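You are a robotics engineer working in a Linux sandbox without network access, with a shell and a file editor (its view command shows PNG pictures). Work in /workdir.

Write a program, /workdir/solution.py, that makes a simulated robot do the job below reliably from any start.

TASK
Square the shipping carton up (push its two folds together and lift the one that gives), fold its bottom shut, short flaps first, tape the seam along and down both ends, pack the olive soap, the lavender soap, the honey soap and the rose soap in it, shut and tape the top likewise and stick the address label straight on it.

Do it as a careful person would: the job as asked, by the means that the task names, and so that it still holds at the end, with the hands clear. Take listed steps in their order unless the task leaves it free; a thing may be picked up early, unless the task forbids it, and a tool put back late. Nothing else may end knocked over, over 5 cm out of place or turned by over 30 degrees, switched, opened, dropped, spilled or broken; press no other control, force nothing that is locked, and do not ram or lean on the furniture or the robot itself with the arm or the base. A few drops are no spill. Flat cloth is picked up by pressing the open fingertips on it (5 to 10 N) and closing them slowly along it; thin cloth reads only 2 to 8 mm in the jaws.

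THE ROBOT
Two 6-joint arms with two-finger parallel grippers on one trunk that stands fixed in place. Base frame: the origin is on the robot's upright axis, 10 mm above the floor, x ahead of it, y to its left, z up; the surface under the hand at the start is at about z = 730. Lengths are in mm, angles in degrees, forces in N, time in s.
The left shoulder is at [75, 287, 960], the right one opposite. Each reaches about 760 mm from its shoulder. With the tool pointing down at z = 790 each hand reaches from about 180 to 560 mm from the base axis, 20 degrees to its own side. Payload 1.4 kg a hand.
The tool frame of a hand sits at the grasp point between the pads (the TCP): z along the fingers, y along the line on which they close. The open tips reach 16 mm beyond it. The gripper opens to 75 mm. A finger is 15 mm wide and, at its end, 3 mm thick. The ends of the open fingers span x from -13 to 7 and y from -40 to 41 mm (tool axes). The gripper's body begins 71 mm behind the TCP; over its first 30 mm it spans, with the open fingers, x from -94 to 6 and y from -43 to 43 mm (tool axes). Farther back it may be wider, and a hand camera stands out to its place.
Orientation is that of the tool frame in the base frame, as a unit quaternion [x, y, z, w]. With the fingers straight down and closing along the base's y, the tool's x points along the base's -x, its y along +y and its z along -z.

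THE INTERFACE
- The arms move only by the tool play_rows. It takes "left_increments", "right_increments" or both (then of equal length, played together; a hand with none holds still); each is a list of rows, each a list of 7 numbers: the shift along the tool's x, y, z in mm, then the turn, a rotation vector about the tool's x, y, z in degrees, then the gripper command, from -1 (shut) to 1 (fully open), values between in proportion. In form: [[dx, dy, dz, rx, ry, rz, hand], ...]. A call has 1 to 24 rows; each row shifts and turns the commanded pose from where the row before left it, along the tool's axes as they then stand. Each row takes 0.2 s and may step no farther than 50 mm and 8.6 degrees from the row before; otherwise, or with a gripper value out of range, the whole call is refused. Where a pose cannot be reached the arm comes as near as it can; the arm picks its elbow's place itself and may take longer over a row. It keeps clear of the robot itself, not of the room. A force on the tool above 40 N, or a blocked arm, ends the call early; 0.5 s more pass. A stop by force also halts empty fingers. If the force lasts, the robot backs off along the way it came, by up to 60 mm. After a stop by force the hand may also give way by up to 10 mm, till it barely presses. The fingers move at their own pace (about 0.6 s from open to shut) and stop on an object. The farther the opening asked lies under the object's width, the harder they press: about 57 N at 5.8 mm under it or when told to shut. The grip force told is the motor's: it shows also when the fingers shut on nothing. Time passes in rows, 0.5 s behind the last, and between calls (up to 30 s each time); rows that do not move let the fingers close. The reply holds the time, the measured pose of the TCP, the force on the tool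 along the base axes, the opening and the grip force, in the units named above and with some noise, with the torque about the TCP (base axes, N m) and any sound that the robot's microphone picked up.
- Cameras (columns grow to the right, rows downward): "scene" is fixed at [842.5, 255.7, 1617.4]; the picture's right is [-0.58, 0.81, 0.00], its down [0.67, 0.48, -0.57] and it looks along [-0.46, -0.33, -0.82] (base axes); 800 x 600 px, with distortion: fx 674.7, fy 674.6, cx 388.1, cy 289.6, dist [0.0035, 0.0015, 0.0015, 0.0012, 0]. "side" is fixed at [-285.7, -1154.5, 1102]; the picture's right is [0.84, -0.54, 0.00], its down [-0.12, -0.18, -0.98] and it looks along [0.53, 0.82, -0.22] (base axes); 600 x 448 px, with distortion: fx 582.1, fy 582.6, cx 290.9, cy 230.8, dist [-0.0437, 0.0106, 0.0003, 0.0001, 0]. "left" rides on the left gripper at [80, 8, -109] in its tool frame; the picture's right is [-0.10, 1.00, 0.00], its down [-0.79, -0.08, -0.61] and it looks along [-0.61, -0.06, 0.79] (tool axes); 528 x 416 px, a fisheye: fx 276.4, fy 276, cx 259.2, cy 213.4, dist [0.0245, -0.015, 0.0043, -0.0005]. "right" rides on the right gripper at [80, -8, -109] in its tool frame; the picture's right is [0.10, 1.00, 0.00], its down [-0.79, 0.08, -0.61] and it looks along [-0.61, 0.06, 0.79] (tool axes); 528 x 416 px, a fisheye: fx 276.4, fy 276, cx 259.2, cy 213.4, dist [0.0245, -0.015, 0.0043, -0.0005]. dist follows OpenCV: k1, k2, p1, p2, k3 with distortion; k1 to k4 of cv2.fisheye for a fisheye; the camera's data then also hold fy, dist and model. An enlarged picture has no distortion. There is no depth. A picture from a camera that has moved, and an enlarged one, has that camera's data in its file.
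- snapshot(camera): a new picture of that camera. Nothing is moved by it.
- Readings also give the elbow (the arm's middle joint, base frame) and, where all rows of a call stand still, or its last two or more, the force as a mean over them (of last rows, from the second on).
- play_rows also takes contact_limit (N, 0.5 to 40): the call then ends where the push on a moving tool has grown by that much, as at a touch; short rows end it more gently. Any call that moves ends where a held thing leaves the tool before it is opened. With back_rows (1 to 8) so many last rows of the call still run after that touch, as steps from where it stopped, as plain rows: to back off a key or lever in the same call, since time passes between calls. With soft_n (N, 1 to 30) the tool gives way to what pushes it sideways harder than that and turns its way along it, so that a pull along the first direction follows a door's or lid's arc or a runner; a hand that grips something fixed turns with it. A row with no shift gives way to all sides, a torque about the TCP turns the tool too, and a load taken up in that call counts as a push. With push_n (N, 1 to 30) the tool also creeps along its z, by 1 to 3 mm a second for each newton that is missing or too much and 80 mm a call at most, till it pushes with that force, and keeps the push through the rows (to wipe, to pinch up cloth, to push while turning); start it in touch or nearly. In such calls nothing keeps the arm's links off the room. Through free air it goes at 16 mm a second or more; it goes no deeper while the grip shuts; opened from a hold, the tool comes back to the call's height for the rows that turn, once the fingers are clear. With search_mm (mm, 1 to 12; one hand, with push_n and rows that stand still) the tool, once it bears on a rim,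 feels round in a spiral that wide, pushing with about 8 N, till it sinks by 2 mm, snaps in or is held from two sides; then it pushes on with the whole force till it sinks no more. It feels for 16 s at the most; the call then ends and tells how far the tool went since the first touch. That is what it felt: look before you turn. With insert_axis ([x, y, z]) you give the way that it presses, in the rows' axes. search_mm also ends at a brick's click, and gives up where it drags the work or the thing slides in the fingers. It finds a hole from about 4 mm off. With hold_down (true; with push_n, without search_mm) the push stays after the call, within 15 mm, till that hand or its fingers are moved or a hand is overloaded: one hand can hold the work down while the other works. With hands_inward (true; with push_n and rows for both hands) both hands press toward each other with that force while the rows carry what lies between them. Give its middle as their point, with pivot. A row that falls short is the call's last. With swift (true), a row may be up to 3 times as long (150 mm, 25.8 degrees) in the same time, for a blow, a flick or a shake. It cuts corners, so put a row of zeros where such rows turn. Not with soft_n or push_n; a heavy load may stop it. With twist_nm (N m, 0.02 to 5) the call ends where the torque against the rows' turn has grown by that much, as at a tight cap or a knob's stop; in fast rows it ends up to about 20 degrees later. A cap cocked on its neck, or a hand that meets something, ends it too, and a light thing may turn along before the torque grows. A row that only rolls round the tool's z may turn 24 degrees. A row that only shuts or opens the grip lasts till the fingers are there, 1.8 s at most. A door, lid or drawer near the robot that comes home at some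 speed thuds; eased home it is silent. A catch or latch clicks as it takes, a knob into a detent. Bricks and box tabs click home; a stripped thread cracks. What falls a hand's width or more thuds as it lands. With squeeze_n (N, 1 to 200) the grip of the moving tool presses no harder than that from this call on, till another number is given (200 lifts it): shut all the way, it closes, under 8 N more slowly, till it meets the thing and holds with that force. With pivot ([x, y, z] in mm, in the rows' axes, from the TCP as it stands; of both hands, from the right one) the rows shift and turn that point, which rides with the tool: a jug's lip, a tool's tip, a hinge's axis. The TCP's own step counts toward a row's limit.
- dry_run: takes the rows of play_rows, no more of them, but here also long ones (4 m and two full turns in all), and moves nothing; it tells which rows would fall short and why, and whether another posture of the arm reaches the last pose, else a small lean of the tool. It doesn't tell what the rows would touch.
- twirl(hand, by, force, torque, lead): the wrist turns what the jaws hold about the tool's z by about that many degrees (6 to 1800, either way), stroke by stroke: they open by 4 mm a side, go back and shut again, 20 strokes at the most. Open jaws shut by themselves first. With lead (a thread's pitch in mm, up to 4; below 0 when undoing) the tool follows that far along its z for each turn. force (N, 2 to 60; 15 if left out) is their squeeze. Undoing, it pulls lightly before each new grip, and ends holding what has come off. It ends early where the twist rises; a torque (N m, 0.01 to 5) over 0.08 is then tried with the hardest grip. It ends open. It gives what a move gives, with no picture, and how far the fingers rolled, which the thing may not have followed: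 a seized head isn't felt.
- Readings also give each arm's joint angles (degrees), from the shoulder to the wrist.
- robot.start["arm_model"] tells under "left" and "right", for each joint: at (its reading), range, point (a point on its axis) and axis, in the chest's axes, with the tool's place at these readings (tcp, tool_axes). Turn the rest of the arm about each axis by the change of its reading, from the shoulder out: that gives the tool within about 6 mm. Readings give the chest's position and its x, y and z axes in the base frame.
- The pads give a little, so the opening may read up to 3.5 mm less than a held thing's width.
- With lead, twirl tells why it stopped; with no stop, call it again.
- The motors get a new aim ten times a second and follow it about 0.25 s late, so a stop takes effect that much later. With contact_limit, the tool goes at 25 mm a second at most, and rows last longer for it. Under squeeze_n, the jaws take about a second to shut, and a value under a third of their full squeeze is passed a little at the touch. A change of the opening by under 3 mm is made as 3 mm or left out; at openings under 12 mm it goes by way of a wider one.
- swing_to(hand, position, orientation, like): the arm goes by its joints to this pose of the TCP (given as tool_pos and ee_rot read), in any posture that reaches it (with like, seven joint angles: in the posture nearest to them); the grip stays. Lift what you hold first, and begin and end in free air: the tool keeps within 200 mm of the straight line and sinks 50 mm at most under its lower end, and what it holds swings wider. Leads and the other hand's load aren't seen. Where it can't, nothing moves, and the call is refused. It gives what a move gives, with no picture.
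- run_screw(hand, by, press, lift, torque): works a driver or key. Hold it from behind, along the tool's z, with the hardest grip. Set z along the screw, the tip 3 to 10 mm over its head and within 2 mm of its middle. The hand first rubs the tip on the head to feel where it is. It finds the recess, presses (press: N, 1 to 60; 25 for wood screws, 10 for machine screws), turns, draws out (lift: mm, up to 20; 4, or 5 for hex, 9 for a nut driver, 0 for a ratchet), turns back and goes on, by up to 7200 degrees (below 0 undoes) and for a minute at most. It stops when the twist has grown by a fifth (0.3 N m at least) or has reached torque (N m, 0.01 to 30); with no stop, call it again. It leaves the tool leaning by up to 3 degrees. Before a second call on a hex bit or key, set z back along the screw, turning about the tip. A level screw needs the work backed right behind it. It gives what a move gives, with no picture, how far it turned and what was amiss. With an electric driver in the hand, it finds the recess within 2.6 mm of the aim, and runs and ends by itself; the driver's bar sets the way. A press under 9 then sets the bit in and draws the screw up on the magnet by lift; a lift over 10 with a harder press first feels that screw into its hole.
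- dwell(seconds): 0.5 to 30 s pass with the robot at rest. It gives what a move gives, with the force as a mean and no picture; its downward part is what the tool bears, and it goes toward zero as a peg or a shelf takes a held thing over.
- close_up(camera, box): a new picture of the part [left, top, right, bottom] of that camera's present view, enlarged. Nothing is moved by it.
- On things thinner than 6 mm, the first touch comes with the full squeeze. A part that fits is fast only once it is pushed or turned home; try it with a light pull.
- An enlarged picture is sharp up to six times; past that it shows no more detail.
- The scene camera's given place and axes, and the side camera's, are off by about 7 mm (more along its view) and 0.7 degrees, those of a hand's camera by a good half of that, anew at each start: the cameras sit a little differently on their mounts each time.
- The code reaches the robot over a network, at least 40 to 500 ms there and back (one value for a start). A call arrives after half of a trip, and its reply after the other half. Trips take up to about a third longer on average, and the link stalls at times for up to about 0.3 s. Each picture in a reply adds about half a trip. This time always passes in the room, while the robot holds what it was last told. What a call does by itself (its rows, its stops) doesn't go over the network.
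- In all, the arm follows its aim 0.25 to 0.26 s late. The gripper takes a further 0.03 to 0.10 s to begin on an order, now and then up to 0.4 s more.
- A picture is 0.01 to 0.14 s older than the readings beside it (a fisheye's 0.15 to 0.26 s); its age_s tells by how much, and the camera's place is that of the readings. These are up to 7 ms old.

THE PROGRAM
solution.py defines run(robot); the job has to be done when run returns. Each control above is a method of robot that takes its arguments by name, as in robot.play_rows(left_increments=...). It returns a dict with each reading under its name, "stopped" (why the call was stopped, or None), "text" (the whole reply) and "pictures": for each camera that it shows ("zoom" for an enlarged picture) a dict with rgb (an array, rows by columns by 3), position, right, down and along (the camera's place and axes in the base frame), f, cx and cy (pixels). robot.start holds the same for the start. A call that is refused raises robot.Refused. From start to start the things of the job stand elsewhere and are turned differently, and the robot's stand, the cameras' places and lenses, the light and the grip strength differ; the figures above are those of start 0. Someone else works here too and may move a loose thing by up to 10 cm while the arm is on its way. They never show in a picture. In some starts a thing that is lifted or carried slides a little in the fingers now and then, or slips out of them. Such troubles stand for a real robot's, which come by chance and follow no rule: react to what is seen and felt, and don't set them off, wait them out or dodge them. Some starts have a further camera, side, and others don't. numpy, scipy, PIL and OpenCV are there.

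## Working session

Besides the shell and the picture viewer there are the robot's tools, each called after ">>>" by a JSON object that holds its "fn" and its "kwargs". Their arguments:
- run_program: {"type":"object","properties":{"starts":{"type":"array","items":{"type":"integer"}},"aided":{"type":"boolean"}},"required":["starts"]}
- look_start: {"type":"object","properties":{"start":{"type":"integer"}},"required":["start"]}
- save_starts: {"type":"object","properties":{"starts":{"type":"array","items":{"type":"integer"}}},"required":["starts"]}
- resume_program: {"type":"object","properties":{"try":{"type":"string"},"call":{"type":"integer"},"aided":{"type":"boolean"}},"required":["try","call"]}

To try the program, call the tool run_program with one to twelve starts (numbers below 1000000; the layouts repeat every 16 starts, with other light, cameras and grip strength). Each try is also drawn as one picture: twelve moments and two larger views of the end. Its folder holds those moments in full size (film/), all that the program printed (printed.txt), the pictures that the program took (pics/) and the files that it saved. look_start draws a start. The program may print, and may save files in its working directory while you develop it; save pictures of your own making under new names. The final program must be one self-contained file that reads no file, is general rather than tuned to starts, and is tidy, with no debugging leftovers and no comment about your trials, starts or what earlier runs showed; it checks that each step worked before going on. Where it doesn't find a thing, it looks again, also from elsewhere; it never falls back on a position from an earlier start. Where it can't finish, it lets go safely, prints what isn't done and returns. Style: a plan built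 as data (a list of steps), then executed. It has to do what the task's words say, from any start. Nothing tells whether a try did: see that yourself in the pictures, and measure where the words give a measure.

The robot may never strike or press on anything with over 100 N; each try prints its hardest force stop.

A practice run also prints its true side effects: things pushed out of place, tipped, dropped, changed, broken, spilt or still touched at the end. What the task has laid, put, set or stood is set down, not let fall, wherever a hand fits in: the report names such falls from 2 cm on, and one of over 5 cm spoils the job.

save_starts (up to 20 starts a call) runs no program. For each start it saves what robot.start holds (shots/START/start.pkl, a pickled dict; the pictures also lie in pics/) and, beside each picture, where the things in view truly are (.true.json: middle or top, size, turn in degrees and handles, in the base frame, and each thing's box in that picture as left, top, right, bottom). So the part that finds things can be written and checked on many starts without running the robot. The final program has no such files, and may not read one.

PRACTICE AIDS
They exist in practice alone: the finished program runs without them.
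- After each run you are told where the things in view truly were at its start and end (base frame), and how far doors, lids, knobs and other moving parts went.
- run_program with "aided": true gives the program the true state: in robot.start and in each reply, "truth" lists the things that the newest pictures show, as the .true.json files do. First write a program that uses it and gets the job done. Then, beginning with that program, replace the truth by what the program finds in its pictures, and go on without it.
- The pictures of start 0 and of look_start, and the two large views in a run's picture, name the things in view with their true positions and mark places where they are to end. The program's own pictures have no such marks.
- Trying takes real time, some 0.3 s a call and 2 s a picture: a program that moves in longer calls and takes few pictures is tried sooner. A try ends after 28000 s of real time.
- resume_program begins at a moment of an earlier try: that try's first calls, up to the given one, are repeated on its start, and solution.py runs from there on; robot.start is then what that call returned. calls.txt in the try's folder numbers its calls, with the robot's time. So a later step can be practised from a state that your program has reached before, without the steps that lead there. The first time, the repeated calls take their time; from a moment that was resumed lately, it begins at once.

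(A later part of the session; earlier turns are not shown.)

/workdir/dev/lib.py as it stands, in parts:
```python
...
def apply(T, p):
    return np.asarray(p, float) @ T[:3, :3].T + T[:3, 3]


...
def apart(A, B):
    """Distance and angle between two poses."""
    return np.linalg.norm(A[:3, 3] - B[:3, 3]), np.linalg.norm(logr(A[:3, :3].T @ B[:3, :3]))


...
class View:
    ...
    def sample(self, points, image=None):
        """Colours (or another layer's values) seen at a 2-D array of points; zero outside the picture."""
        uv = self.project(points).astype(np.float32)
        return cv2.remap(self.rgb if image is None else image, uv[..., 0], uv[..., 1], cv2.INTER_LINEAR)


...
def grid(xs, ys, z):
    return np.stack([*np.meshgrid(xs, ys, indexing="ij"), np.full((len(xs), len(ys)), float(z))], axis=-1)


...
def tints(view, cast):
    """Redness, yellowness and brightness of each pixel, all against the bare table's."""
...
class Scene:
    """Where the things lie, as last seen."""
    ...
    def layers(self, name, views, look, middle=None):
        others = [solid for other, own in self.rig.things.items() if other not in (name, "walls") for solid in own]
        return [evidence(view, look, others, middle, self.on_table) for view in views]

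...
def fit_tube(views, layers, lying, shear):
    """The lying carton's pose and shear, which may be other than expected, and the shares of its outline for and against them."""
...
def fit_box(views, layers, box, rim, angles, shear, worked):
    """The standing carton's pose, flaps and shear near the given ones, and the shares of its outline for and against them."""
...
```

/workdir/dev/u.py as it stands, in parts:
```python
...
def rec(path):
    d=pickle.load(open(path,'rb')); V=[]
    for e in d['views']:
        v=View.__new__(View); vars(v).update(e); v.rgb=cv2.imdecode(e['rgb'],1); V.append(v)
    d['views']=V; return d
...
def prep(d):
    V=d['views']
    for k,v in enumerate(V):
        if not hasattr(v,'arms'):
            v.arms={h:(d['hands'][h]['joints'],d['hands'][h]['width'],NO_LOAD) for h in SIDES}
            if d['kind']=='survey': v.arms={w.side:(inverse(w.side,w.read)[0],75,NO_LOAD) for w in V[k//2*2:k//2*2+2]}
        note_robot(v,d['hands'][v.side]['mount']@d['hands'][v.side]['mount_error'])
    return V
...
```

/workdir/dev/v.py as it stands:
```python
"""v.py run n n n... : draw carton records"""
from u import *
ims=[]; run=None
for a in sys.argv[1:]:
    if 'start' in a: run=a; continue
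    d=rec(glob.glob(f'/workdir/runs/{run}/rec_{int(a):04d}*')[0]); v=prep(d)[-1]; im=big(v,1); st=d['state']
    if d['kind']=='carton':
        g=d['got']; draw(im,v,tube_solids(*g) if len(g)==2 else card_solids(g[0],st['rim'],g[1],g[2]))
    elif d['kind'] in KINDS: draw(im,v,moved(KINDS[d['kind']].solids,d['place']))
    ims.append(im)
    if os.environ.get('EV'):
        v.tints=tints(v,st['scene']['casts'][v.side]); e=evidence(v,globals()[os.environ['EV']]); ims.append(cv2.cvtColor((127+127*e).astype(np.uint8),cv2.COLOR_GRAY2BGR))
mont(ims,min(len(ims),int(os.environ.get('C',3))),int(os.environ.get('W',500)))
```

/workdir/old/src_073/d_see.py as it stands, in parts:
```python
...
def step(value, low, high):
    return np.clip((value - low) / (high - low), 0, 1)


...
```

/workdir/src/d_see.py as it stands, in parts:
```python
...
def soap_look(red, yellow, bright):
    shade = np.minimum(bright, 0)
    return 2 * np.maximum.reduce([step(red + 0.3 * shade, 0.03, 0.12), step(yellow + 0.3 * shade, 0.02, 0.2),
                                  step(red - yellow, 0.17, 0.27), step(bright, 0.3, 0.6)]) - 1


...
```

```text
truly, at the start (base frame, mm): olive soap middle [323.0, 4.0, 750.0], turned 177.0 degrees; shipping carton inside top [362.0, -228.0, 812.0], turned -115.0 degrees; lavender soap middle [365.0, 193.0, 750.0], turned 164.0 degrees; honey soap middle [459.0, -22.0, 750.0], turned 159.0 degrees; rose soap middle [482.0, 115.0, 750.0], turned 111.0 degrees; address label middle [583.0, 9.0, 809.0], turned -120.0 degrees; shipping carton left bottom flap middle [341.0, -179.0, 742.0], turned to 0.0 degrees (shut 90.0, open 0.0); shipping carton front bottom flap middle [322.0, -209.0, 736.0], turned to 0.0 degrees (shut 90.0, open 0.0); shipping carton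 left wall middle [413.0, -213.0, 742.0], turned to 2.0 degrees (shut 90.0, open 0.0); shipping carton back bottom flap middle [258.0, -344.0, 745.0], turned to 0.0 degrees (shut 90.0, open 0.0); shipping carton left top flap middle [485.0, -247.0, 742.0], turned to 0.0 degrees (shut 90.0, open 0.0); shipping carton front top flap middle [474.0, -281.0, 736.0], turned to 0.0 degrees (shut 90.0, open 0.0); shipping carton back wall middle [333.0, -380.0, 745.0], turned to 178.0 degrees (shut 90.0, open 0.0); shipping carton right bottom flap middle [246.0, -377.0, 738.0], turned to -0.0 degrees (shut 90.0, open 0.0); shipping carton right wall middle [318.0, -412.0, 738.0], turned to 2.0 degrees (shut 90.0, open 0.0); shipping carton back top flap middle [409.0, -416.0, 745.0], turned to 0.0 degrees (shut 90.0, open 0.0)
truly, at the end (base frame, mm): shipping carton middle [533.0, -110.0, 781.0], turned -52.0 degrees; olive soap middle [512.0, -203.0, 757.0], turned -51.0 degrees; shipping carton inside top [472.0, -158.0, 742.0], turned -52.0 degrees; lavender soap middle [453.0, -106.0, 757.0], turned 130.0 degrees; honey soap middle [511.0, -198.0, 790.0], turned 130.0 degrees; rose soap middle [447.0, -120.0, 790.0], turned -49.0 degrees; address label middle [428.0, -160.0, 829.0], turned -142.0 degrees; shipping carton back top flap middle [445.0, -185.0, 827.0], turned to 90.2 degrees (shut 90.0, open 0.0); shipping carton back wall middle [415.0, -209.0, 781.0], turned to 91.6 degrees (shut 90.0, open 0.0); shipping carton right top flap middle [519.0, -218.0, 823.0], turned to 89.9 degrees (shut 90.0, open 0.0); shipping carton left top flap middle [429.0, -101.0, 823.0], turned to 89.9 degrees (shut 90.0, open 0.0); shipping carton front top flap middle [503.0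, -134.0, 827.0], turned to 90.2 degrees (shut 90.0, open 0.0); shipping carton back bottom flap middle [445.0, -185.0, 736.0], turned to 90.0 degrees (shut 90.0, open 0.0); shipping carton left wall middle [404.0, -72.0, 781.0], turned to 88.4 degrees (shut 90.0, open 0.0); shipping carton right wall middle [543.0, -248.0, 781.0], turned to 88.4 degrees (shut 90.0, open 0.0); red tape gun middle [272.0, -556.0, 763.0], turned -4.0 degrees
truly, parts that move: shipping carton left bottom flap turns from 90 (shut) to 0 (open) degrees: 0 at the start, 0 to 117.6 on the way, 89.7 at the end; shipping carton front bottom flap turns from 90 (shut) to 0 (open) degrees: 0 at the start, -1.9 to 90.3 on the way, 90 at the end; shipping carton left wall turns from 90 (shut) to 0 (open) degrees: 2 at the start, 2 to 135 on the way, 88.4 at the end; shipping carton back bottom flap turns from 90 (shut) to 0 (open) degrees: 0 at the start, -6.7 to 90.3 on the way, 90 at the end; shipping carton left top flap turns from 90 (shut) to 0 (open) degrees: 0 at the start, 0 to 101 on the way, 89.9 at the end; shipping carton front top flap turns from 90 (shut) to 0 (open) degrees: 0 at the start, -2 to 90.3 on the way, 90.2 at the end; shipping carton back wall turns from 90 (shut) to 0 (open) degrees: 178 at the start, 45 to 178 on the way, 91.6 at the end; shipping carton right bottom flap turns from 90 (shut) to 0 (open) degrees: -0 at the start, -0 to 129.7 on the way, 89.7 at the end
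Could not square the carton up: the finger has slipped over the fold
Could not tape the bottom: an arm cannot follow its way

start 204: the program ran to its end; ended at 1155 s after 689 calls; force stops 0; side effects: none; picture: runs/104_start204/film.png
truly, at the start (base frame, mm): olive soap middle [591.0, 196.0, 766.0], turned 173.0 degrees; shipping carton inside top [508.0, -110.0, 828.0], turned -116.0 degrees; lavender soap middle [419.0, 137.0, 766.0], turned 16.0 degrees; honey soap middle [568.0, 60.0, 766.0], turned 77.0 degrees; rose soap middle [496.0, 291.0, 766.0], turned 67.0 degrees; address label middle [704.0, 11.0, 825.0], turned -95.0 degrees; shipping carton back bottom flap middle [403.0, -226.0, 760.0], turned to 0.0 degrees (shut 90.0, open 0.0); shipping carton right bottom flap middle [391.0, -259.0, 754.0], turned to -0.0 degrees (shut 90.0, open 0.0); shipping carton front bottom flap middle [468.0, -91.0, 751.0], turned to 0.0 degrees (shut 90.0, open 0.0); shipping carton left bottom flap middle [487.0, -61.0, 758.0], turned to 0.0 degrees (shut 90.0, open 0.0); shipping carton back wall middle [478.0, -262.0, 760.0], turned to 178.0 degrees (shut 90.0, open 0.0); shipping carton right wall middle [463.0, -294.0, 754.0], turned to 2.0 degrees (shut 90.0, open 0.0); shipping carton left wall middle [559.0, -96.0, 758.0], turned to 2.0 degrees (shut 90.0, open 0.0); shipping carton back top flap middle [554.0, -299.0, 760.0], turned to 0.0 degrees (shut 90.0, open 0.0); shipping carton right top flap middle [535.0, -329.0, 754.0], turned to -0.0 degrees (shut 90.0, open 0.0); shipping carton front top flap middle [619.0, -164.0, 751.0], turned to 0.0 degrees (shut 90.0, open 0.0)
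truly, at the end (base frame, mm): shipping carton middle [557.0, -102.0, 797.0], turned -54.0 degrees; olive soap middle [535.0, -177.0, 773.0], turned 125.0 degrees; shipping carton inside top [495.0, -147.0, 757.0], turned -54.0 degrees; lavender soap middle [472.0, -105.0, 773.0], turned 126.0 degrees; honey soap middle [531.0, -191.0, 806.0], turned 128.0 degrees; rose soap middle [465.0, -108.0, 806.0], turned 128.0 degrees; address label middle [448.0, -150.0, 845.0], turned -143.0 degrees; shipping carton back top flap middle [468.0, -175.0, 842.0], turned to 90.2 degrees (shut 90.0, open 0.0); shipping carton back wall middle [437.0, -198.0, 797.0], turned to 92.4 degrees (shut 90.0, open 0.0); shipping carton right top flap middle [539.0, -210.0, 839.0], turned to 89.9 degrees (shut 90.0, open 0.0); shipping carton left top flap middle [454.0, -90.0, 839.0], turned to 89.9 degrees (shut 90.0, open 0.0); shipping carton front top flap middle [526.0, -124.0, 842.0], turned to 90.2 degrees (shut 90.0, open 0.0); shipping carton back bottom flap middle [468.0, -175.0, 751.0], turned to 90.0 degrees (shut 90.0, open 0.0); shipping carton left wall middle [430.0, -60.0, 797.0], turned to 87.6 degrees (shut 90.0, open 0.0); shipping carton right wall middle [563.0, -240.0, 797.0], turned to 87.6 degrees (shut 90.0, open 0.0); shipping carton right bottom flap middle [539.0, -210.0, 755.0], turned to 89.7 degrees (shut 90.0, open 0.0)
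truly, parts that move: shipping carton back bottom flap turns from 90 (shut) to 0 (open) degrees: 0 at the start, -3.8 to 90.3 on the way, 90 at the end; shipping carton right bottom flap turns from 90 (shut) to 0 (open) degrees: -0 at the start, -0 to 119.1 on the way, 89.7 at the end; shipping carton front bottom flap turns from 90 (shut) to 0 (open) degrees: 0 at the start, -1.9 to 90.3 on the way, 90 at the end; shipping carton left bottom flap turns from 90 (shut) to 0 (open) degrees: 0 at the start, 0 to 116.3 on the way, 89.7 at the end; shipping carton back wall turns from 90 (shut) to 0 (open) degrees: 178 at the start, 45 to 178 on the way, 92.4 at the end; shipping carton right wall turns from 90 (shut) to 0 (open) degrees: 2 at the start, 2 to 135 on the way, 87.6 at the end; shipping carton left wall turns from 90 (shut) to 0 (open) degrees: 2 at the start, 2 to 135 on the way, 87.6 at the end; shipping carton back top flap turns from 90 (shut) to 0 (open) degrees: 0 at the start, -2 to 90.3 on the way, 90.2 at the end
```

```bash
cd /workdir; cp -r src old/src_104; sed -n '/^#13 /,$p' runs/104_start194/log.txt | cut -c1-170 | head -22; echo ======; sed -n '/^#19 /,$p' runs/104_start197/log.txt | cut -c1-170 | head -16; echo =====; sed -n '/^#26 /,$p' runs/104_start199/log.txt | cut -c1-170 | head -30; echo ====;  grep -B8 -A6 "cannot follow" runs/104_start202/log.txt | cut -c1-190
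```

```text
#13 [330] 574s roll the carton onto its side
[337] clasp |l 395,-55,863 e-11,14,-15 5d F-6,13,0 w0.0 |r 435,-296,852 e22,-25,-14 12d F5,-12,1 w0.0
  [344] carton l 472,-173,-77 d 8,0,1 a 90,90,90,90 true 90,90,90,90 sh 89/87 q 38/20
  [348] carton r 472,-170,-78 d -3,1,-1 a 90,90,90,90 true 90,90,90,90 sh 89/87 q 62/11
[354] clasp |l 488,-40,886 e-6,14,-11 4d F-7,13,0 w0.0 |r 525,-280,884 e14,-26,-12 10d F-3,-10,3 w0.0
  [361] carton l 489,-176,-77 d 10,-2,0 a 90,90,90,90 true 90,90,?,? sh 90/87 q 14/17
  [365] carton r 486,-171,-79 d -6,-1,-2 a 90,90,90,90 true 90,90,90,? sh 90/87 q 45/12
  [368] carton r 488,-169,-79 d -1,2,-1 a 90,90,90,90 true ?,90,90,? sh 90/87 q 38/19
TROUBLE [368] the carton is not to be made out @roll_box>see_stance
  [376] carton r 488,-170,-79 d 1,0,1 a 90,90,90,90 true 90,90,90,? sh 90/87 q 41/6
  [379] carton l 489,-174,-76 d 4,0,2 a 90,90,90,90 true 90,90,90,? sh 90/87 q 31/7
  [382] carton r 487,-173,-76 d -1,-2,0 a 90,90,90,90 true 90,90,90,? sh 90/87 q 48/6
  [385] carton l 485,-176,-74 d 2,-3,3 a 90,90,90,90 true 90,90,90,? sh 90/87 q 9/23
  [388] carton r 485,-174,-75 d -2,0,-2 a 90,90,90,90 true 90,90,90,? sh 90/87 q 14/38
  [391] carton r 487,-170,-77 d -3,3,-2 a 90,90,90,90 true 90,90,90,? sh 90/87 q 19/32
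TROUBLE [391] the carton is not to be made out @roll_box>see_stance
  [399] carton r 489,-168,-80 d -1,2,-3 a 90,90,90,90 true 90,90,90,? sh 90/87 q 36/15
  [402] carton l 488,-174,-75 d 5,-2,5 a 90,90,90,90 true 90,90,90,? sh 90/87 q 31/10
  [405] carton r 487,-172,-77 d -2,0,-2 a 90,90,90,90 true 90,90,90,? sh 90/87 q 48/8
  [408] carton l 486,-175,-74 d 3,-2,3 a 90,90,90,90 true 90,90,90,? sh 90/87 q 10/26
  [411] carton r 486,-173,-75 d -2,0,-1 a 90,90,90,90 true 90,90,90,? sh 90/87 q 15/38
  [414] carton r 486,-170,-77 d -3,2,-2 a 90,90,90,90 true 90,90,90,? sh 90/87 q 16/47
======
#19 [705] 1182s pack soap 4 of 4
  [708] rose l d 2,6,0 q 97/0
  berth 14,-16,12 17
  shift rose l -> 420,210 -30
  [711] rose l d 1,-1,0 q 94/2
TROUBLE [713] the rose soap is not in the fingers @pack>fetch_soap>shift_soap>carry_soap
  [721] carton r 441,-39,-130 d -1,2,-1 a 2,0,2,0 true 0,-0,-1,0 sh 90/87 q 74/2
  [725] rose l d 12,30,-3 q 96/0
  berth 14,-16,12 17
TROUBLE [725] no hand can move the rose @pack>fetch_soap
  [733] carton r 440,-38,-130 d 0,-1,0 a 2,0,2,0 true 0,-0,-1,0 sh 90/87 q 76/2
  [736] rose l d -1,0,0 q 98/0
  berth 14,-16,12 17
TROUBLE [736] no hand can move the rose @pack>fetch_soap
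  [744] carton r 439,-38,-130 d 0,-1,0 a 2,0,0,0 true 0,-0,-1,0 sh 90/87 q 76/2
  [747] rose l d 0,0,0 q 98/0
=====
#26 [633] 1054s stick the label on
  [636] label l d -133,89,-69 q 0/0
  [639] label r d 171,-135,-20 q 12/0
  weak label 0.04 0.0
TROUBLE [657] the label is not to be seen @stick_label>peel_label>clear_feeder>see
  [665] carton r 443,-185,-55 d 0,0,-1 a 90,72,90,70 true 90,90,90,90 sh 90/88 q 91/3
  [668] label l d 258,-169,-17 q 25/0
  [671] label r d 257,-158,-42 q 11/0
  weak label 0.03 0.0
TROUBLE [689] the label is not to be seen @stick_label>peel_label>clear_feeder>see
  [697] carton r 443,-186,-55 d 1,0,0 a 90,72,90,68 true 90,90,90,90 sh 90/88 q 90/3
  [700] label l d 257,-168,-17 q 24/0
  [703] label r d -28,-4,-71 q 37/50
  weak label 0.04 0.0
TROUBLE [721] the label is not to be seen @stick_label>peel_label>clear_feeder>see
  [729] carton r 443,-186,-55 d 0,0,1 a 90,72,90,70 true 90,90,90,90 sh 90/88 q 91/3
  [732] label l d 258,-169,-17 q 24/0
  [735] label r d 258,-168,-17 q 11/0
  weak label 0.04 0.0
TROUBLE [753] the label is not to be seen @stick_label>peel_label>clear_feeder>see
  [761] carton r 444,-186,-55 d 0,1,0 a 90,72,90,68 true 90,90,90,90 sh 90/88 q 91/3
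  [764] label l d 258,-168,-17 q 24/0
  [767] label r d -28,-6,-71 q 37/50
  weak label 0.04 0.0
TROUBLE [785] the label is not to be seen @stick_label>peel_label>clear_feeder>see
  [793] carton r 443,-185,-55 d -1,0,0 a 90,72,90,68 true 90,90,90,90 sh 90/88 q 91/3
  [796] label l d 254,-167,-17 q 24/0
  [799] label r d 258,-168,-18 q 11/0
  weak label 0.04 0.0
TROUBLE [817] the label is not to be seen @stick_label>peel_label>clear_feeder>see
====
   roller -1,2,-2 at -102,12,53
  [323] right SHORT: row 3 (row 3: other arm; short by 8.0 mm and 0.0 degrees)
  [324] right SHORT: row 1 (row 1: other arm; short by 8.0 mm and 0.0 degrees)
  [325] right SHORT: row 1 (row 1: other arm; short by 9.0 mm and 0.0 degrees)
  [326] right SHORT: row 1 (row 1: other arm; short by 8.0 mm and 0.0 degrees)
  [327] right SHORT: row 1 (row 1: other arm; short by 8.0 mm and 0.0 degrees)
  [328] right SHORT: row 1 (row 1: other arm; short by 8.0 mm and 0.0 degrees)
  [329] right SHORT: row 1 (row 1: other arm; short by 8.0 mm and 0.0 degrees)
TROUBLE [329] an arm cannot follow its way @tape>draw
  [336] heard: snap
  [339] held 30,-38,11 q 58/0
  [345] gun r d 4,-9,2 q 78/0
  [350] carton r 482,-146,-61 d -3,2,-1 a 92,90,92,90 true 90,90,90,90 sh 87/88 q 79/1
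  [353] carton r 482,-145,-61 d -1,0,0 a 90,90,90,90 true 90,90,90,90 sh 87/88 q 79/1
  orange 83,83,83,81,75,68,55,38,20,3,-11
```

```bash
cd /workdir/dev; EV=card_look C=4 W=400 python3 v.py 104_start194 344 361 388 382; cat ../src/d_see.py
```

```text
# ---------------------------------------------------------------- seeing

CUBE = np.array(list(product((-1, 1), repeat=3)), float)


def corners(solid):
    return apply(inv(solid[0]), CUBE * solid[1])


def moved(solids, place):
    return [(inside @ inv(place), half) for inside, half in solids]


def entry(eye, rays, solids):
    """After how many of their lengths rays first meet one of the solids."""
    first = np.full(rays.shape[:-1], np.inf)
    for inside, half in solids:
        start, along = apply(inside, eye), 1 / (rays @ inside[:3, :3].T + 1e-12)
        near, far = (-start * along - half * np.abs(along)).max(-1), (-start * along + half * np.abs(along)).min(-1)
        first = np.where((near < far) & (far > 0), np.minimum(first, near), first)
    return first


def tints(view, cast):
    """Redness, yellowness and brightness of each pixel, all against the bare table's."""
    light = np.log(cv2.GaussianBlur(view.rgb.astype(np.float32), (0, 0), 0.6) + 10)
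    unclipped = step(light.max(-1), 5.58, 5.5)
    red, yellow = (light[..., k] - light[..., k + 1] - float(cast[k]) * unclipped for k in (0, 1))
    table = light[..., 1][(view.clear > 0.9) & (red + yellow < -0.03) & (red < 0.03)]
    return red, yellow, light[..., 1] - (np.percentile(table, 60) if table.size > 500 else 4.8)


def colour_cast(views, table):
    """By how much a camera shows the table redder and yellower than it is."""
    points = grid(np.arange(400, 650, 8), np.arange(-450, 300, 8), table)
    seen = np.vstack([np.stack([view.sample(points, tint) for tint in tints(view, (0, 0))], -1)
                      [view.sample(points, view.clear) > 0.9] for view in views])
    warmth = seen[:, 0] + seen[:, 1]
    return np.median(seen[warmth < np.percentile(warmth, 15) + 0.08, :2], axis=0) - (-0.04, -0.11)


def card_look(red, yellow, bright):
    shade = np.clip(bright, -0.6, 0)
    return 2 * step(red + yellow + 0.3 * shade, 0.05, 0.28) * step(yellow + 0.1 * shade, 0.02, 0.12) * step(red, -0.05, 0) - 1


def soap_look(red, yellow, bright):
    shade = np.minimum(bright, 0)
    return 2 * np.maximum.reduce([step(red + 0.3 * shade, 0.03, 0.12), step(yellow + 0.3 * shade, 0.02, 0.2),
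                                  step(red - yellow, 0.17, 0.27), step(bright, 0.3, 0.6)]) - 1


def packed_look(*tint):
    return np.maximum(card_look(*tint), 0.7 * soap_look(*tint) - 0.3)


def paper_look(red, yellow, bright):
    return (2 * step(bright, 0.1, 0.5) - 1) * step(np.maximum(red, yellow), 0.14, 0.07)


def red_look(red, yellow, bright):
    own = step(red - np.abs(yellow), 0.08, 0.28)
    return own - (1 - own) * step(yellow, 0.25, 0.1) * step(bright, 0.65, 0.35)


def roll_look(red, yellow, bright):
    return 2 * np.maximum(step(red + yellow, 0.1, 0.45), step(bright, 0.2, 0.6)) - 1


def orange_look(red, yellow, bright):
    warm = step(red + yellow, 0.2, 0.5)
    return warm * step(red - yellow, 0.28, 0.08) - (1 - warm) * step(bright, 0.65, 0.35)


def table_look(red, yellow, bright):
    return 2 * step(red + yellow, 0.08, -0.06) - 1


def note_robot(view, mount):
    """Mark the pixels that the robot itself does not fill."""
    size = view.rgb.shape[1::-1]
    eye, tool = view.place[:3, 3], view.place @ inv(mount)
    view.sparse_rays = view.rays(grid(np.arange(1.5, size[0], 4), np.arange(1.5, size[1], 4), 0)[..., :2].swapaxes(0, 1))
    joints, width, load = view.arms[OTHER[view.side]]
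    centres, radii = bulk(OTHER[view.side], joints + ZERO_ERRORS[OTHER[view.side]], width, load)
    clear = ~hidden(eye, eye + 2000 * view.sparse_rays.reshape(-1, 3), centres, radii + 12)
    clear = clear.reshape(view.sparse_rays.shape[:2]) & np.isinf(entry(eye, view.sparse_rays, [BEAM]))
    clear &= np.isinf(entry(eye, view.sparse_rays, [block(tool, (-100, -92, -220), (14, 92, -61))]))
    clear &= view.sparse_rays @ view.place[:3, 2] > cs(60)
    view.clear = cv2.resize(clear.astype(np.float32), size)
    half = view.arms[view.side][1] / 2
    for s in (-1, 1):
        finger = [(x, s * (half + y), z) for x, thickness, z in (*FINGER, (8, 38, -64)) for y in (0, thickness)]
        outline = cv2.convexHull(view.project(apply(tool, finger)).astype(np.int32))
        cv2.polylines(cv2.fillConvexPoly(view.clear, outline, 0), [outline], True, 0, int(view.focal[0] / 40))


def evidence(view, look, others=(), middle=None, inland=None):
    """For each pixel: 1 where a thing shows, -1 where it surely is not, 0 where something else may hide it."""
    layer = (look(*view.tints) * view.clear).astype(np.float32)
    eye, rays = view.place[:3, 3], view.sparse_rays
    met = entry(eye, rays, [(inside, half + 3) for inside, half in others])
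    seen = np.isinf(met) if middle is None else met > np.linalg.norm(middle - eye)
    plain = np.isinf(met) if inland is None else np.isinf(met) & inland(eye, rays)
    seen, plain = (cv2.resize(mask.astype(np.float32), layer.shape[::-1]) for mask in (seen, plain))
    return seen * np.minimum(layer, layer * (0.3 + 0.7 * plain))


def from_above(views, layers, points):
    """The evidence of several views at a grid of points, the nearer and steeper ones counting more."""
    total, weights = 0, 0.03
    for view, layer in zip(views, layers):
        away = points - view.place[:3, 3]
        weight = 300 * np.abs(away[..., 2]) / (away**2).sum(-1)
        total, weights = total + weight * view.sample(points, layer), weights + weight * view.sample(points, view.clear)
    return (total / weights).astype(np.float32)


def search(views, shapes, heights, table, area=((100, 1000), (-800, 650)), yaws=range(0, 360, 10), cell=5.0):
    """The pose on the table at which cuts through a thing take in most evidence; shapes pairs layers with solids."""
    reach = int(max(np.linalg.norm(corners(solid)[:, :2], axis=1).max() for _, own in shapes for solid in own) / cell) + 1
    xs, ys = (np.arange(low - reach * cell, high + reach * cell, cell) for low, high in area)
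    offsets = cell * np.arange(-reach, reach + 1)
    scores = np.zeros((len(yaws), len(xs), len(ys)))
    for (layers, solids), height in product(shapes, heights):
        seen = from_above(views, layers, grid(xs, ys, table + height))
        for k, yaw in enumerate(yaws):
            cut = step(distance(grid(offsets, offsets, height) @ rotv(Z * yaw), solids), cell / 2, -cell / 2)
            scores[k] += cv2.filter2D(seen, -1, cut, borderType=cv2.BORDER_CONSTANT)
    scores = scores[:, reach:-reach, reach:-reach]
    k, i, j = np.unravel_index(scores.argmax(), scores.shape)
    return pose((xs[i + reach], ys[j + reach], table), rotv(Z * yaws[k]))


class Window:
    """A view's evidence round one point, without the lens's distortion."""

    def __init__(self, view, layer, middle, radius):
        self.eye = view.place[:3, 3]
        far = np.linalg.norm(middle - self.eye)
        self.axes = axes(middle - self.eye, view.place[:3, 1])
        wide = min(radius / far, 1.2)
        self.half = int(np.clip(1.5 * view.focal[0] * wide, 30, 170))
        self.focal = self.half / wide
        offsets = np.arange(-self.half, self.half + 1)
        self.layer = view.sample(self.eye + grid(offsets, offsets, self.focal).swapaxes(0, 1) @ self.axes.T, layer)
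        self.weight = 300 * far / self.focal**2  # a cell's area, counted more from close by
        self.far = far

    def cover(self, parts, screens=()):
        """The evidence inside the outline of some convex parts, each given by its corners.

        Screens are flat, and hide the parts from that side from which their corners run clockwise."""
        mask = np.zeros(self.layer.shape, np.uint8)
        for k, part in enumerate([*parts, *(screen for screen in screens if np.linalg.det(screen[:3] - self.eye) > 0)]):
            p = (part - self.eye) @ self.axes
            uv = 16 * (self.half + self.focal * p[:, :2] / np.maximum(p[:, 2:], 10))
            cv2.fillConvexPoly(mask, cv2.convexHull(uv.astype(np.int32)), int(k < len(parts)), shift=4)
        return self.layer[mask.view(bool)]

    def telling(self, parts):
        return np.abs(np.append(self.cover(parts), 0)).mean()**3 / self.far


def climb(score, start, steps, rounds=6):
    """The best values near a start, found in ever finer steps."""
    best, most = vec(*start), score(vec(*start))
    single = np.eye(len(best))
    tries = [s * d for d in single for s in (1, -1)]
    tries += [s * single[i] + t * single[j] for i in range(min(len(best), 4)) for j in range(i) for s in (1, -1) for t in (1, -1)]
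    for size in 0.5 ** np.arange(rounds):
        for _ in range(15):
            before = most
            for way in tries:
                values = best + size * way * steps
                if (got := score(values)) > most:
                    best, most = values, got
            if most == before:
                break
    return best


def fit(views, layers, shape, start, steps, margin=50, stiffness=0.0):
    """Bring a thing's outline onto the evidence. shape gives, for some values, the convex parts that go with each
    set of layers. Tells the values and the shares of the outline that speak for and against them."""
    points = np.vstack([part for parts in shape(vec(*start)) for part in parts])
    middle = (points.min(0) + points.max(0)) / 2
    radius = np.linalg.norm(points - middle, axis=1).max() + margin
    windows = [[Window(view, layer, middle, radius) for view, layer in zip(views, own)] for own in layers]

    def covers(values):
        return [[w.weight * w.cover(parts) for w in own] for own, parts in zip(windows, shape(values))]

    telling = np.argsort([-w.telling(shape(vec(*start))[0]) for w in windows[0]])[:7]
    windows = [[own[k] for k in telling] for own in windows]
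    values = climb(lambda v: sum(cover.sum() for own in covers(v) for cover in own) - np.abs(stiffness * (v - start)).sum(),
                   start, steps)
    inside = np.concatenate([[0]] + [w.cover(parts) for own, parts in zip(windows, shape(values)) for w in own])
    return values, np.mean(np.maximum(inside, 0)), np.mean(inside < -0.5)


def without_edges(view, solids):
    """The clear pixels of a view, but for those along the edges that some solids show."""
    eye, mask = view.place[:3, 3], view.clear.copy()
    points = np.vstack([np.linspace(own[a], own[a | bit], 60) for own in map(corners, solids)
                        for a in range(8) for bit in (1, 2, 4) if not a & bit])
    for u, v in view.project(points[entry(eye, points - eye, solids) > 0.98]):
        cv2.circle(mask, (round(u), round(v)), 4, 0, -1)
    return mask


def edge_support(view, mask, edges, solids):
    """The length of some edges along which the picture shows a step or a line, less some for where it shows none."""
    eye = view.place[:3, 3]
    points = np.linspace(edges[:, 0], edges[:, 1], 14, axis=1)[:, 1:-1]
    along = edges[:, 1:] - edges[:, :1]
    across = np.cross(points - eye, along)
    length = np.linalg.norm(across, axis=-1) / np.linalg.norm(points - eye, axis=-1)
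    across /= np.linalg.norm(across, axis=-1, keepdims=True)
    a, b, c = (view.sample(points + d * across, view.tints[2]) for d in (-4, 0, 4))
    strength = step(np.abs(a - c) + 0.5 * np.abs(b - (a + c) / 2), 0.02, 0.3)
    shown = view.sample(points, mask) * (entry(eye, points - eye, solids) > 0.98)
    return ((strength - 0.3) * shown * length).mean(1).sum()


def slid(place, values):
    """A pose moved on the level: ahead, to its left and round."""
    flat = pose(place[:3, 3], rotv(Z * heading(place[:3, 0])))
    return flat @ pose((*values[:2], 0), rotv(Z * values[2])) @ inv(flat) @ place


def settle(views, shapes, place):
    """The pose near a given one at which a rigid thing fits best, and the shares for and against it."""
    parts = [np.array([corners(solid) for solid in solids]) for _, solids in shapes]
    values, shown, amiss = fit(views, [layers for layers, _ in shapes],
                               lambda v: [apply(slid(place, v), own) for own in parts], (0, 0, 0), (6, 6, 4))
    return slid(place, values), shown, amiss


def table_corner(views, table, things):
    """The table's near left corner: x runs inland from its front edge, y outward over its left edge."""
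    layers = [evidence(view, table_look, things) for view in views]
    cell, best = 5.0, (-np.inf, None)
    xs, ys = np.arange(-100, 900, cell), np.arange(-700, 1000, cell)
    seen = from_above(views, layers, grid(xs, ys, table))
    for yaw in np.arange(-40, 40, 0.5):
        points = grid(xs, ys, table) @ rotv(Z * yaw).T
        at = ((points[..., :2] - (xs[0], ys[0])) / cell).astype(np.float32)
        turned = cv2.remap(seen, at[..., 1], at[..., 0], cv2.INTER_LINEAR)
        band = np.r_[-np.ones(8), 0, np.ones(8)]
        front = cv2.filter2D(turned, -1, band[:, None]).cumsum(1)
        left = cv2.filter2D(turned, -1, -band[None])[::-1].cumsum(0)[::-1]
        if (front + left).max() > best[0]:
            best = ((front + left).max(), pose(points.reshape(-1, 3)[(front + left).argmax()], rotv(Z * yaw)))
    return best[1]
```

View /workdir/dev/m.png

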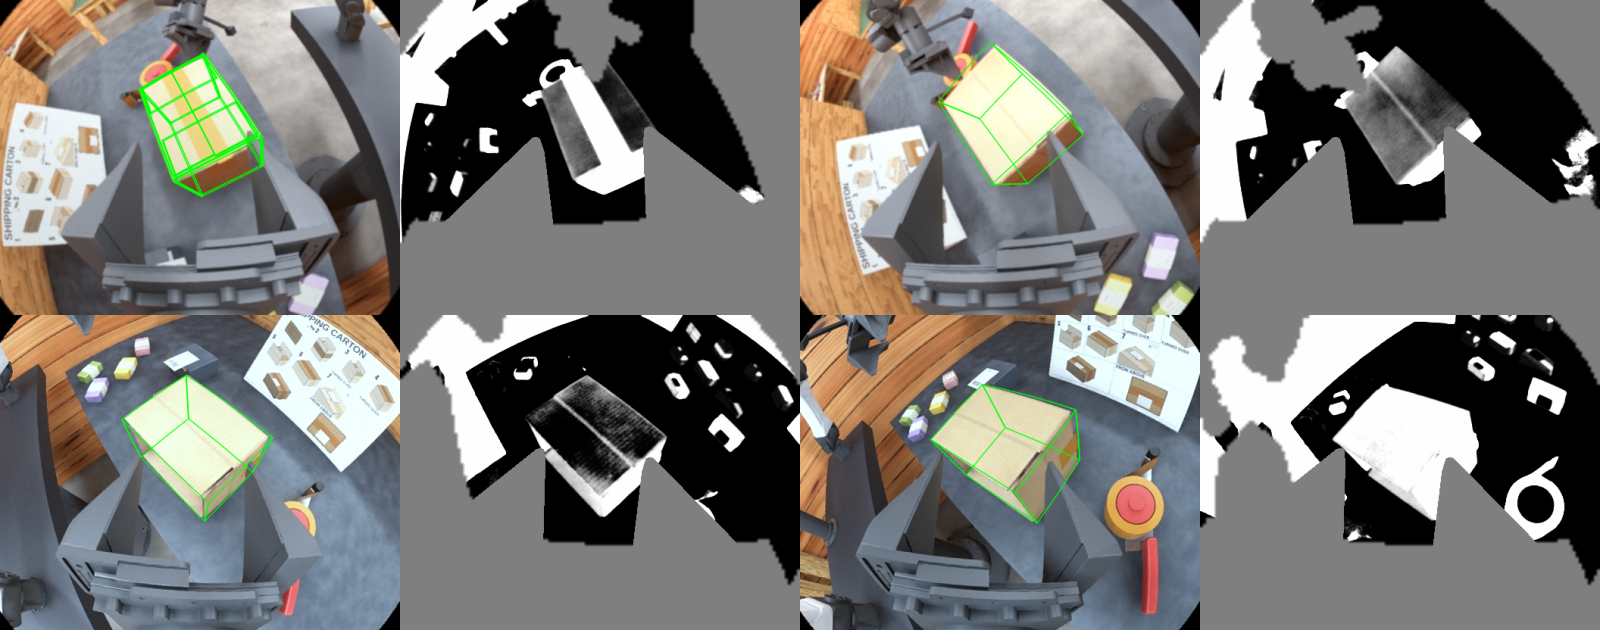

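```bash
cd /workdir/dev; cat > t53.py <<'E'
from u import *
for n in (344,348,361,365,368,376,382,388,391):
    d=rec(f'/workdir/runs/104_start194/rec_{n:04d}_carton.pkl'); v=prep(d)[-1]; st=d['state']; v.tints=tints(v,st['scene']['casts'][v.side])
    P=apply(d['got'][0],grid(range(-80,81,10),(-55,-45,45,55),st['rim']+2)); ok=v.sample(P,v.clear)>.9
    T=grid(range(250,330,10),range(-100,100,10),d['table']); ok2=v.sample(T,v.clear)>.9
    print(n,v.side,'rgb',np.median(v.sample(P)[ok],axis=0),'tints',[round(float(np.median(v.sample(P,t)[ok])),2) for t in v.tints],'max',v.rgb.reshape(-1,3).max(0),np.percentile(v.rgb.reshape(-1,3),99.5,axis=0),'cast',st['scene']['casts'][v.side]*100,'table',np.median(v.sample(T)[ok2],axis=0) if ok2.any() else '')
E
python3 t53.py; cat ../src/dd_things.py
```

```text
344 left rgb [240. 240. 206.] tints [0.01, 0.12, 0.46] max [255 255 254] [247. 248. 249.] cast [0.2 3.7] table [125. 119. 116.]
348 right rgb [236.  233.5 198.5] tints [0.08, 0.17, 0.56] max [255 255 255] [248. 255. 255.] cast [-8.1 -1.5] table [ 98.5 103.  119. ]
361 left rgb [254. 253. 214.] tints [0.0, 0.15, 0.5] max [255 255 255] [255. 255. 255.] cast [0.2 3.7] table [137. 134. 129.]
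365 right rgb [231.5 227.5 193. ] tints [0.1, 0.18, 0.44] max [254 255 255] [241. 255. 255.] cast [-8.1 -1.5] table [107.5 124.5 144. ]
368 right rgb [230.  245.  220.5] tints [-0.03, 0.11, 0.5] max [253 255 255] [241. 255. 255.] cast [-8.1 -1.5] table [83. 80. 66.]
376 right rgb [215. 222. 194.] tints [0.05, 0.15, 0.6] max [239 248 255] [220. 243. 255.] cast [-8.1 -1.5] table [86. 88. 82.]
382 right rgb [230. 223. 187.] tints [0.12, 0.18, 0.56] max [255 255 255] [241. 255. 255.] cast [-8.1 -1.5] table [ 86.  99. 116.]
388 right rgb [242. 252. 222.] tints [-0.03, 0.13, 0.53] max [255 255 255] [245. 255. 255.] cast [-8.1 -1.5] table [108.  82.  57.]
391 right rgb [225.  236.  207.5] tints [0.03, 0.14, 0.59] max [255 255 255] [231. 254. 255.] cast [-8.1 -1.5] table [113. 117. 129.]


# ---------------------------------------------------------------- the things on the table
# Each has a frame on the table's top.

HERE = np.eye(4)


def drum(middle, radius, low, high):
    return [block(pose((*middle, 0), rotv(Z * a)), (-radius, -0.26 * radius, low), (radius, 0.26 * radius, high))
            for a in range(0, 180, 30)]


# The flat carton: the origin lies under the middle of its lower long wall, x points to the fold that gives.
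FLAT = [block(HERE, (-111, -121, 0), (261, 121, 10))]
# The tape gun: the origin lies under its handle, x points to the roller.
GUN_RED = [block(HERE, (-74, -11.5, 13), (51, 11.5, 45))] + drum((115, 25), 36, 49, 55)
GUN_ROLL = drum((115, 25), 54, 5, 53)
GUN = [GUN_RED[0], block(HERE, (55, -31, 0), (170, 80, 55)), block(HERE, (170, -46, 0), (233, 14, 55))]
# The label: x runs along it toward the feeder's back; its first 24 mm hang free.
LABEL = [block(HERE, (-45, -30, 74.5), (45, 30, 75.5))]
FEEDER = LABEL + [block(HERE, (-14, -59, 0), (92, 59, 75)), block(HERE, (-22, -50, 70), (-14, 50, 75))]
LEAFLET = [block(turn(Z, way) @ shift(-96, 0, 0) @ turn(Y, 20), (0, -210, 0), (5, 210, 282)) for way in (0, 180)]
SOAP = [block(HERE, (-44, -26.5, 0), (44, 26.5, 33))]
SOAP_ON_SIDE = [block(HERE, (-44, -16.5, 0), (44, 16.5, 53))]
SOAP_HUES = {"olive": 103, "lavender": -64, "honey": 80, "rose": -8}
YELLOWISH, PINKISH = ("honey", "olive"), ("lavender", "rose")
WALLS = [block(HERE, (-900, 0, -700), (1500, 400, 1500)), block(HERE, (840, -1500, -700), (1500, 0, 1500))]


class Kind:
    """How a rigid thing looks: pairs of a colour and the solids that have it, where to cut them, how they may be turned."""

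    def __init__(self, solids, looks, heights, yaws, least=0.35):
        self.solids, self.looks, self.heights, self.yaws = solids, looks, heights, yaws
        self.least = least  # the share of it that has to show


KINDS = {
    "leaflet": Kind(LEAFLET, [(paper_look, LEAFLET[:1])], (10, 70, 130, 190, 250), range(-60, 61, 4), 0.15),
    "carton": Kind(FLAT, [(card_look, FLAT)], (6,), range(-150, 30, 5)),
    "gun": Kind(GUN, [(red_look, GUN_RED), (roll_look, GUN_ROLL)], (35, 51), range(0, 360, 10)),
    "label": Kind(FEEDER, [(paper_look, LABEL)], (75,), range(-90, 90, 10)),
    **{name: Kind(SOAP, [(soap_look, SOAP)], (8, 28), range(-90, 90, 10)) for name in SOAP_HUES},
}


def soap_tint(views, soap):
    ends = apply(soap, grid((-38, -30, 30, 38), (-16, 0, 16), 26))
    total = vec(0, 0, 1e-9)
    for view in views:
        sure = view.sample(ends, view.clear) * (view.place[2, 3] - soap[2, 3])**2 / apart(view.place, soap)[0]**3
        total += [*((view.sample(ends, tint) * sure).sum() for tint in view.tints[:2]), sure.sum()]
    return total[:2] / total[2]


class Scene:
    """Where the things lie, as last seen."""

    def __init__(self, rig):
        self.rig, self.places, self.corner, self.casts = rig, {}, None, {}

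    def __getitem__(self, name):
        return self.places[name]

    def note(self, name, place, solids=None):
        self.places[name] = place
        self.rig.things[name] = moved(solids or KINDS[name].solids, place)

    def forget(self, name):
        self.rig.things.pop(name, None)

    def inland(self, points):
        """How far points lie inside the table's edges."""
        p = apply(inv(self.corner), points)
        return np.minimum.reduce([p[..., 0], 840 - p[..., 0], -p[..., 1], 1390 + p[..., 1]])

    def on_table(self, eye, rays):
        return self.inland(eye + rays * (self.rig.table - eye[2]) / np.minimum(rays[..., 2:], -1e-3)) > 8

    def layers(self, name, views, look, middle=None):
        others = [solid for other, own in self.rig.things.items() if other not in (name, "walls") for solid in own]
        return [evidence(view, look, others, middle, self.on_table) for view in views]

    def find_table(self, views):
        self.casts = {side: colour_cast([view for view in views if view.side == side], self.rig.table) for side in SIDES}
        for view in views:
            view.tints = tints(view, self.casts[view.side])
        self.corner = table_corner(views, self.rig.table, [])
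        self.note("walls", self.corner, WALLS)

    def place_of(self, name, views, near):
        kind, where = KINDS[name], {}
        middle = None if near is None else near[:3, 3] + kind.heights[0] * Z
        shapes = [(self.layers(name, views, look, middle), solids) for look, solids in kind.looks]
        place, shown, amiss = None, 0, 1
        if near is not None:
            where["area"] = np.add.outer(near[:2, 3], (-130, 130))
            place, shown, amiss = settle(views, shapes, near)
        if shown < 0.6 or amiss > 0.04:
            other = settle(views, shapes, search(views, shapes, kind.heights, self.rig.table, yaws=kind.yaws, **where))
            place, shown, amiss = other if other[1] - 3 * other[2] > shown - 3 * amiss + 0.05 else (place, shown, amiss)
        if name in SOAP_HUES and amiss > 0.06:
            on_side = settle(views, [(shapes[0][0], SOAP_ON_SIDE)], place)
            place, shown, amiss = on_side if on_side[2] < amiss / 2 else (place, shown, amiss)
        log_fit(self, name, views, near, place, shown, amiss)
        return place if shown > kind.least and amiss < 0.2 * shown else None

    def which_soap(self, tint, place, sought):
        """Of two soaps that are much alike, it is rather the one that is sought, lay there or has not been seen yet.

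        Glare bleaches rose and lavender, but not the other two."""
        def unlikeness(name):
            off = abs(wrap(SOAP_HUES[name] - heading(tint)))
            off += (90 * (name in YELLOWISH) - off) * step(np.linalg.norm(tint), 0.2, 0)
            return off - 25 * (name == sought) - (40 * (apart(self[name], place)[0] < 20) if name in self.places else 25)

        return min(SOAP_HUES, key=unlikeness)

    def find(self, name, views, near=None):
        """Note where a thing is, anywhere or near a pose; tells whether it was found."""
        for _ in SOAP_HUES:
            place = self.place_of(name, views, near)
            if place is None:
                break
            found = self.which_soap(soap_tint(views, place), place, name) if name in SOAP_HUES else name
            self.note(found, place)
            if found == name:
                return True
        return False
```

```bash
cd /workdir; grep -n "def card_look" -A4 src/d_see.py; cd dev; cat > t54.py <<'E'
from u import *
import re,random
def new_look(red, yellow, bright):
    shade, glare = np.clip(bright, -0.6, 0), step(bright, 0.2, 0.45)
    red = red + 0.17 * glare
    return 2 * step(red + yellow + 0.3 * shade, 0.05, 0.28) * step(yellow + 0.1 * shade, 0.02, 0.12 - 0.04 * glare) * step(red, -0.05, 0) - 1
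def layers_of(d,views,mid,look):
    class G: pass
    sc=Scene.__new__(Scene); vars(sc).update(d['state']['scene']); sc.rig=G(); sc.rig.table=d['table']; sc.rig.things=d['things']
    for v in views: v.tints=tints(v,sc.casts[v.side])
    return sc.layers('carton',views,look,mid)
random.seed(1)
for run in sorted(glob.glob('/workdir/runs/'+sys.argv[1])):
    fs=sorted(glob.glob(run+'/rec_*_carton.pkl')); out=[]
    fs=fs[:2]+random.sample(fs[2:],min(len(fs)-2,int(sys.argv[2])))
    for f in fs:
        d=rec(f); views=prep(d); st=d['state']; R=[]
        for look in (card_look,new_look):
            lk=(lambda *t,look=look:np.maximum(look(*t),0.7*soap_look(*t)-0.3)) if st['packed'] else look
            if len(d['got'])==2: r=fit_tube(views,layers_of(d,views,apply(st['lying'],(50,0,40)),lk),st['lying'],st['shear'])
            else: r=fit_box(views,layers_of(d,views,apply(st['box'],(0,0,st['rim'])),lk),st['box'],st['rim'],st['flaps'],st['shear'],())
            R.append(r)
        g,a=apart(R[0][0],R[1][0]); out.append(f'{R[0][-2]*100:.0f}/{R[0][-1]*100:.0f}>{R[1][-2]*100:.0f}/{R[1][-1]*100:.0f}'+(f'({f[-15:-11]} {g:.0f}mm {a:.0f}d)' if g>2.5 or a>1.5 else ''))
    print(run[-8:],*out,flush=True)
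E
timeout 560 python3 t54.py '104_*' 7 > a.out 2>&1 & timeout 560 python3 t54.py '101_*' 7 > b.out 2>&1; wait; cat a.out b.out
```

```text
44:def card_look(red, yellow, bright):
45-    shade = np.clip(bright, -0.6, 0)
46-    return 2 * step(red + yellow + 0.3 * shade, 0.05, 0.28) * step(yellow + 0.1 * shade, 0.02, 0.12) * step(red, -0.05, 0) - 1
47-
48-
start192 85/3>86/2 84/1>86/1 76/2>77/2 69/3>70/3 66/5>68/5 93/2>94/2 65/7>68/6 74/2>79/2 79/9>82/6
start193 75/3>88/3 66/4>88/3(0133 4mm 2d) 85/4>86/4 74/2>77/2 94/1>97/1 83/2>84/2 79/5>80/4 89/2>91/1 89/2>89/2
start194 36/14>87/2(0112 5mm 3d) 42/8>87/2 54/3>91/2 48/8>84/4 16/47>72/7 24/24>81/5 91/2>94/2 25/40>80/5(0422 3mm 1d) 31/7>85/5
start195 87/2>88/2 79/1>80/1 75/4>77/3 66/4>66/3 74/4>76/4 82/1>83/1 75/2>76/2 73/5>73/5 86/4>87/4
start196 88/3>90/3 89/1>89/1 62/14>80/7 88/1>89/1 83/2>84/1 94/2>95/2 83/9>86/5 76/3>77/2 39/21>80/2
start197 94/2>95/2 94/2>95/1 82/1>83/1 93/2>94/1 85/1>86/1 64/7>66/7 76/2>76/1 80/2>81/2 83/1>84/1
start198 90/3>94/3(0129 3mm 0d) 91/2>93/2 63/3>92/2 83/2>84/1 87/2>88/2 78/1>80/1 72/3>76/3 55/5>87/4 86/2>89/1
start199 87/2>89/1 84/1>85/1 92/2>93/2 76/2>76/1 85/3>87/2 68/6>70/6 83/1>83/1 91/3>92/3 79/1>80/1
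start200 95/3>95/2 81/1>81/1 74/4>76/3 73/3>75/2 81/1>82/1 89/1>90/1 67/4>68/4 73/9>74/6 88/3>88/3
start201 95/2>96/2 90/1>91/1 78/3>81/3 83/4>86/3 75/3>76/3 62/3>63/2 86/3>87/3 79/3>81/3 82/7>84/5
start202 83/1>86/1 70/1>71/1 79/2>80/1 93/1>94/1 79/1>80/1 82/2>83/2 85/1>86/1 84/2>84/1 76/4>77/3
start204 90/2>91/1 77/1>77/1 71/10>74/6 68/10>72/5 78/1>78/1 82/1>82/2 80/2>83/2 87/2>88/2 81/3>83/3
start169 95/2>97/1 90/1>91/1 82/2>84/1 77/3>82/3 79/1>81/1 69/4>72/4 82/1>82/1 76/3>78/2 83/7>85/4
start170 63/2>86/1 67/0>68/0 61/6>63/5 89/2>91/2 80/3>82/2 75/2>77/1 49/5>81/4 69/2>69/2 77/2>81/2(0166 15mm 0d)
start171 92/1>93/1 92/2>93/2 79/9>81/6 86/2>87/2 82/3>83/2 79/3>80/3 64/6>66/6 87/3>88/3 74/11>76/7
start172 90/1>91/1 77/1>77/1 88/1>89/1 83/1>84/1 87/1>88/1 79/3>79/3 87/1>87/1 89/1>89/1 87/1>87/1
start177 86/2>87/2 85/1>86/1 84/2>85/2 64/8>65/7 67/6>68/6 86/1>86/1 90/4>91/3 81/2>82/2 79/2>80/2
start178 87/2>88/1 94/1>94/1 92/2>95/2 72/3>75/3 96/1>96/1 73/3>77/3 71/5>73/5 70/6>71/6 85/1>85/1
start180 89/4>90/4 84/1>84/1 81/1>81/1 80/2>81/1 73/4>74/3 74/4>75/3 72/4>73/3 75/8>75/8 80/3>81/3
start181 91/2>92/2 85/1>86/1 86/1>87/1 81/6>83/5 70/6>71/6 89/2>91/1 78/7>80/5 85/1>86/1 70/5>72/4
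start182 95/2>95/2 93/2>94/1 70/5>71/5 87/4>88/4 85/1>85/1 75/4>78/3 87/5>89/4(0374 3mm 1d) 71/4>73/4 85/3>86/3
start189 83/2>85/1 86/2>88/2 73/9>78/6 88/2>89/2 68/4>71/4 74/6>77/5 71/1>72/1 78/3>81/3 70/3>75/3
start190 77/2>78/2 78/2>79/2 72/4>74/4 79/2>81/2 89/1>90/1 70/4>71/4 89/2>90/1(0171 17mm 1d) 89/2>89/1 80/4>81/3
start191 85/1>86/1 83/1>85/1(0127 3mm 1d) 76/7>78/6 84/5>86/4 82/3>84/3 78/3>79/3 68/9>70/9 73/3>73/3 79/4>84/4(0358 5mm 0d)
```

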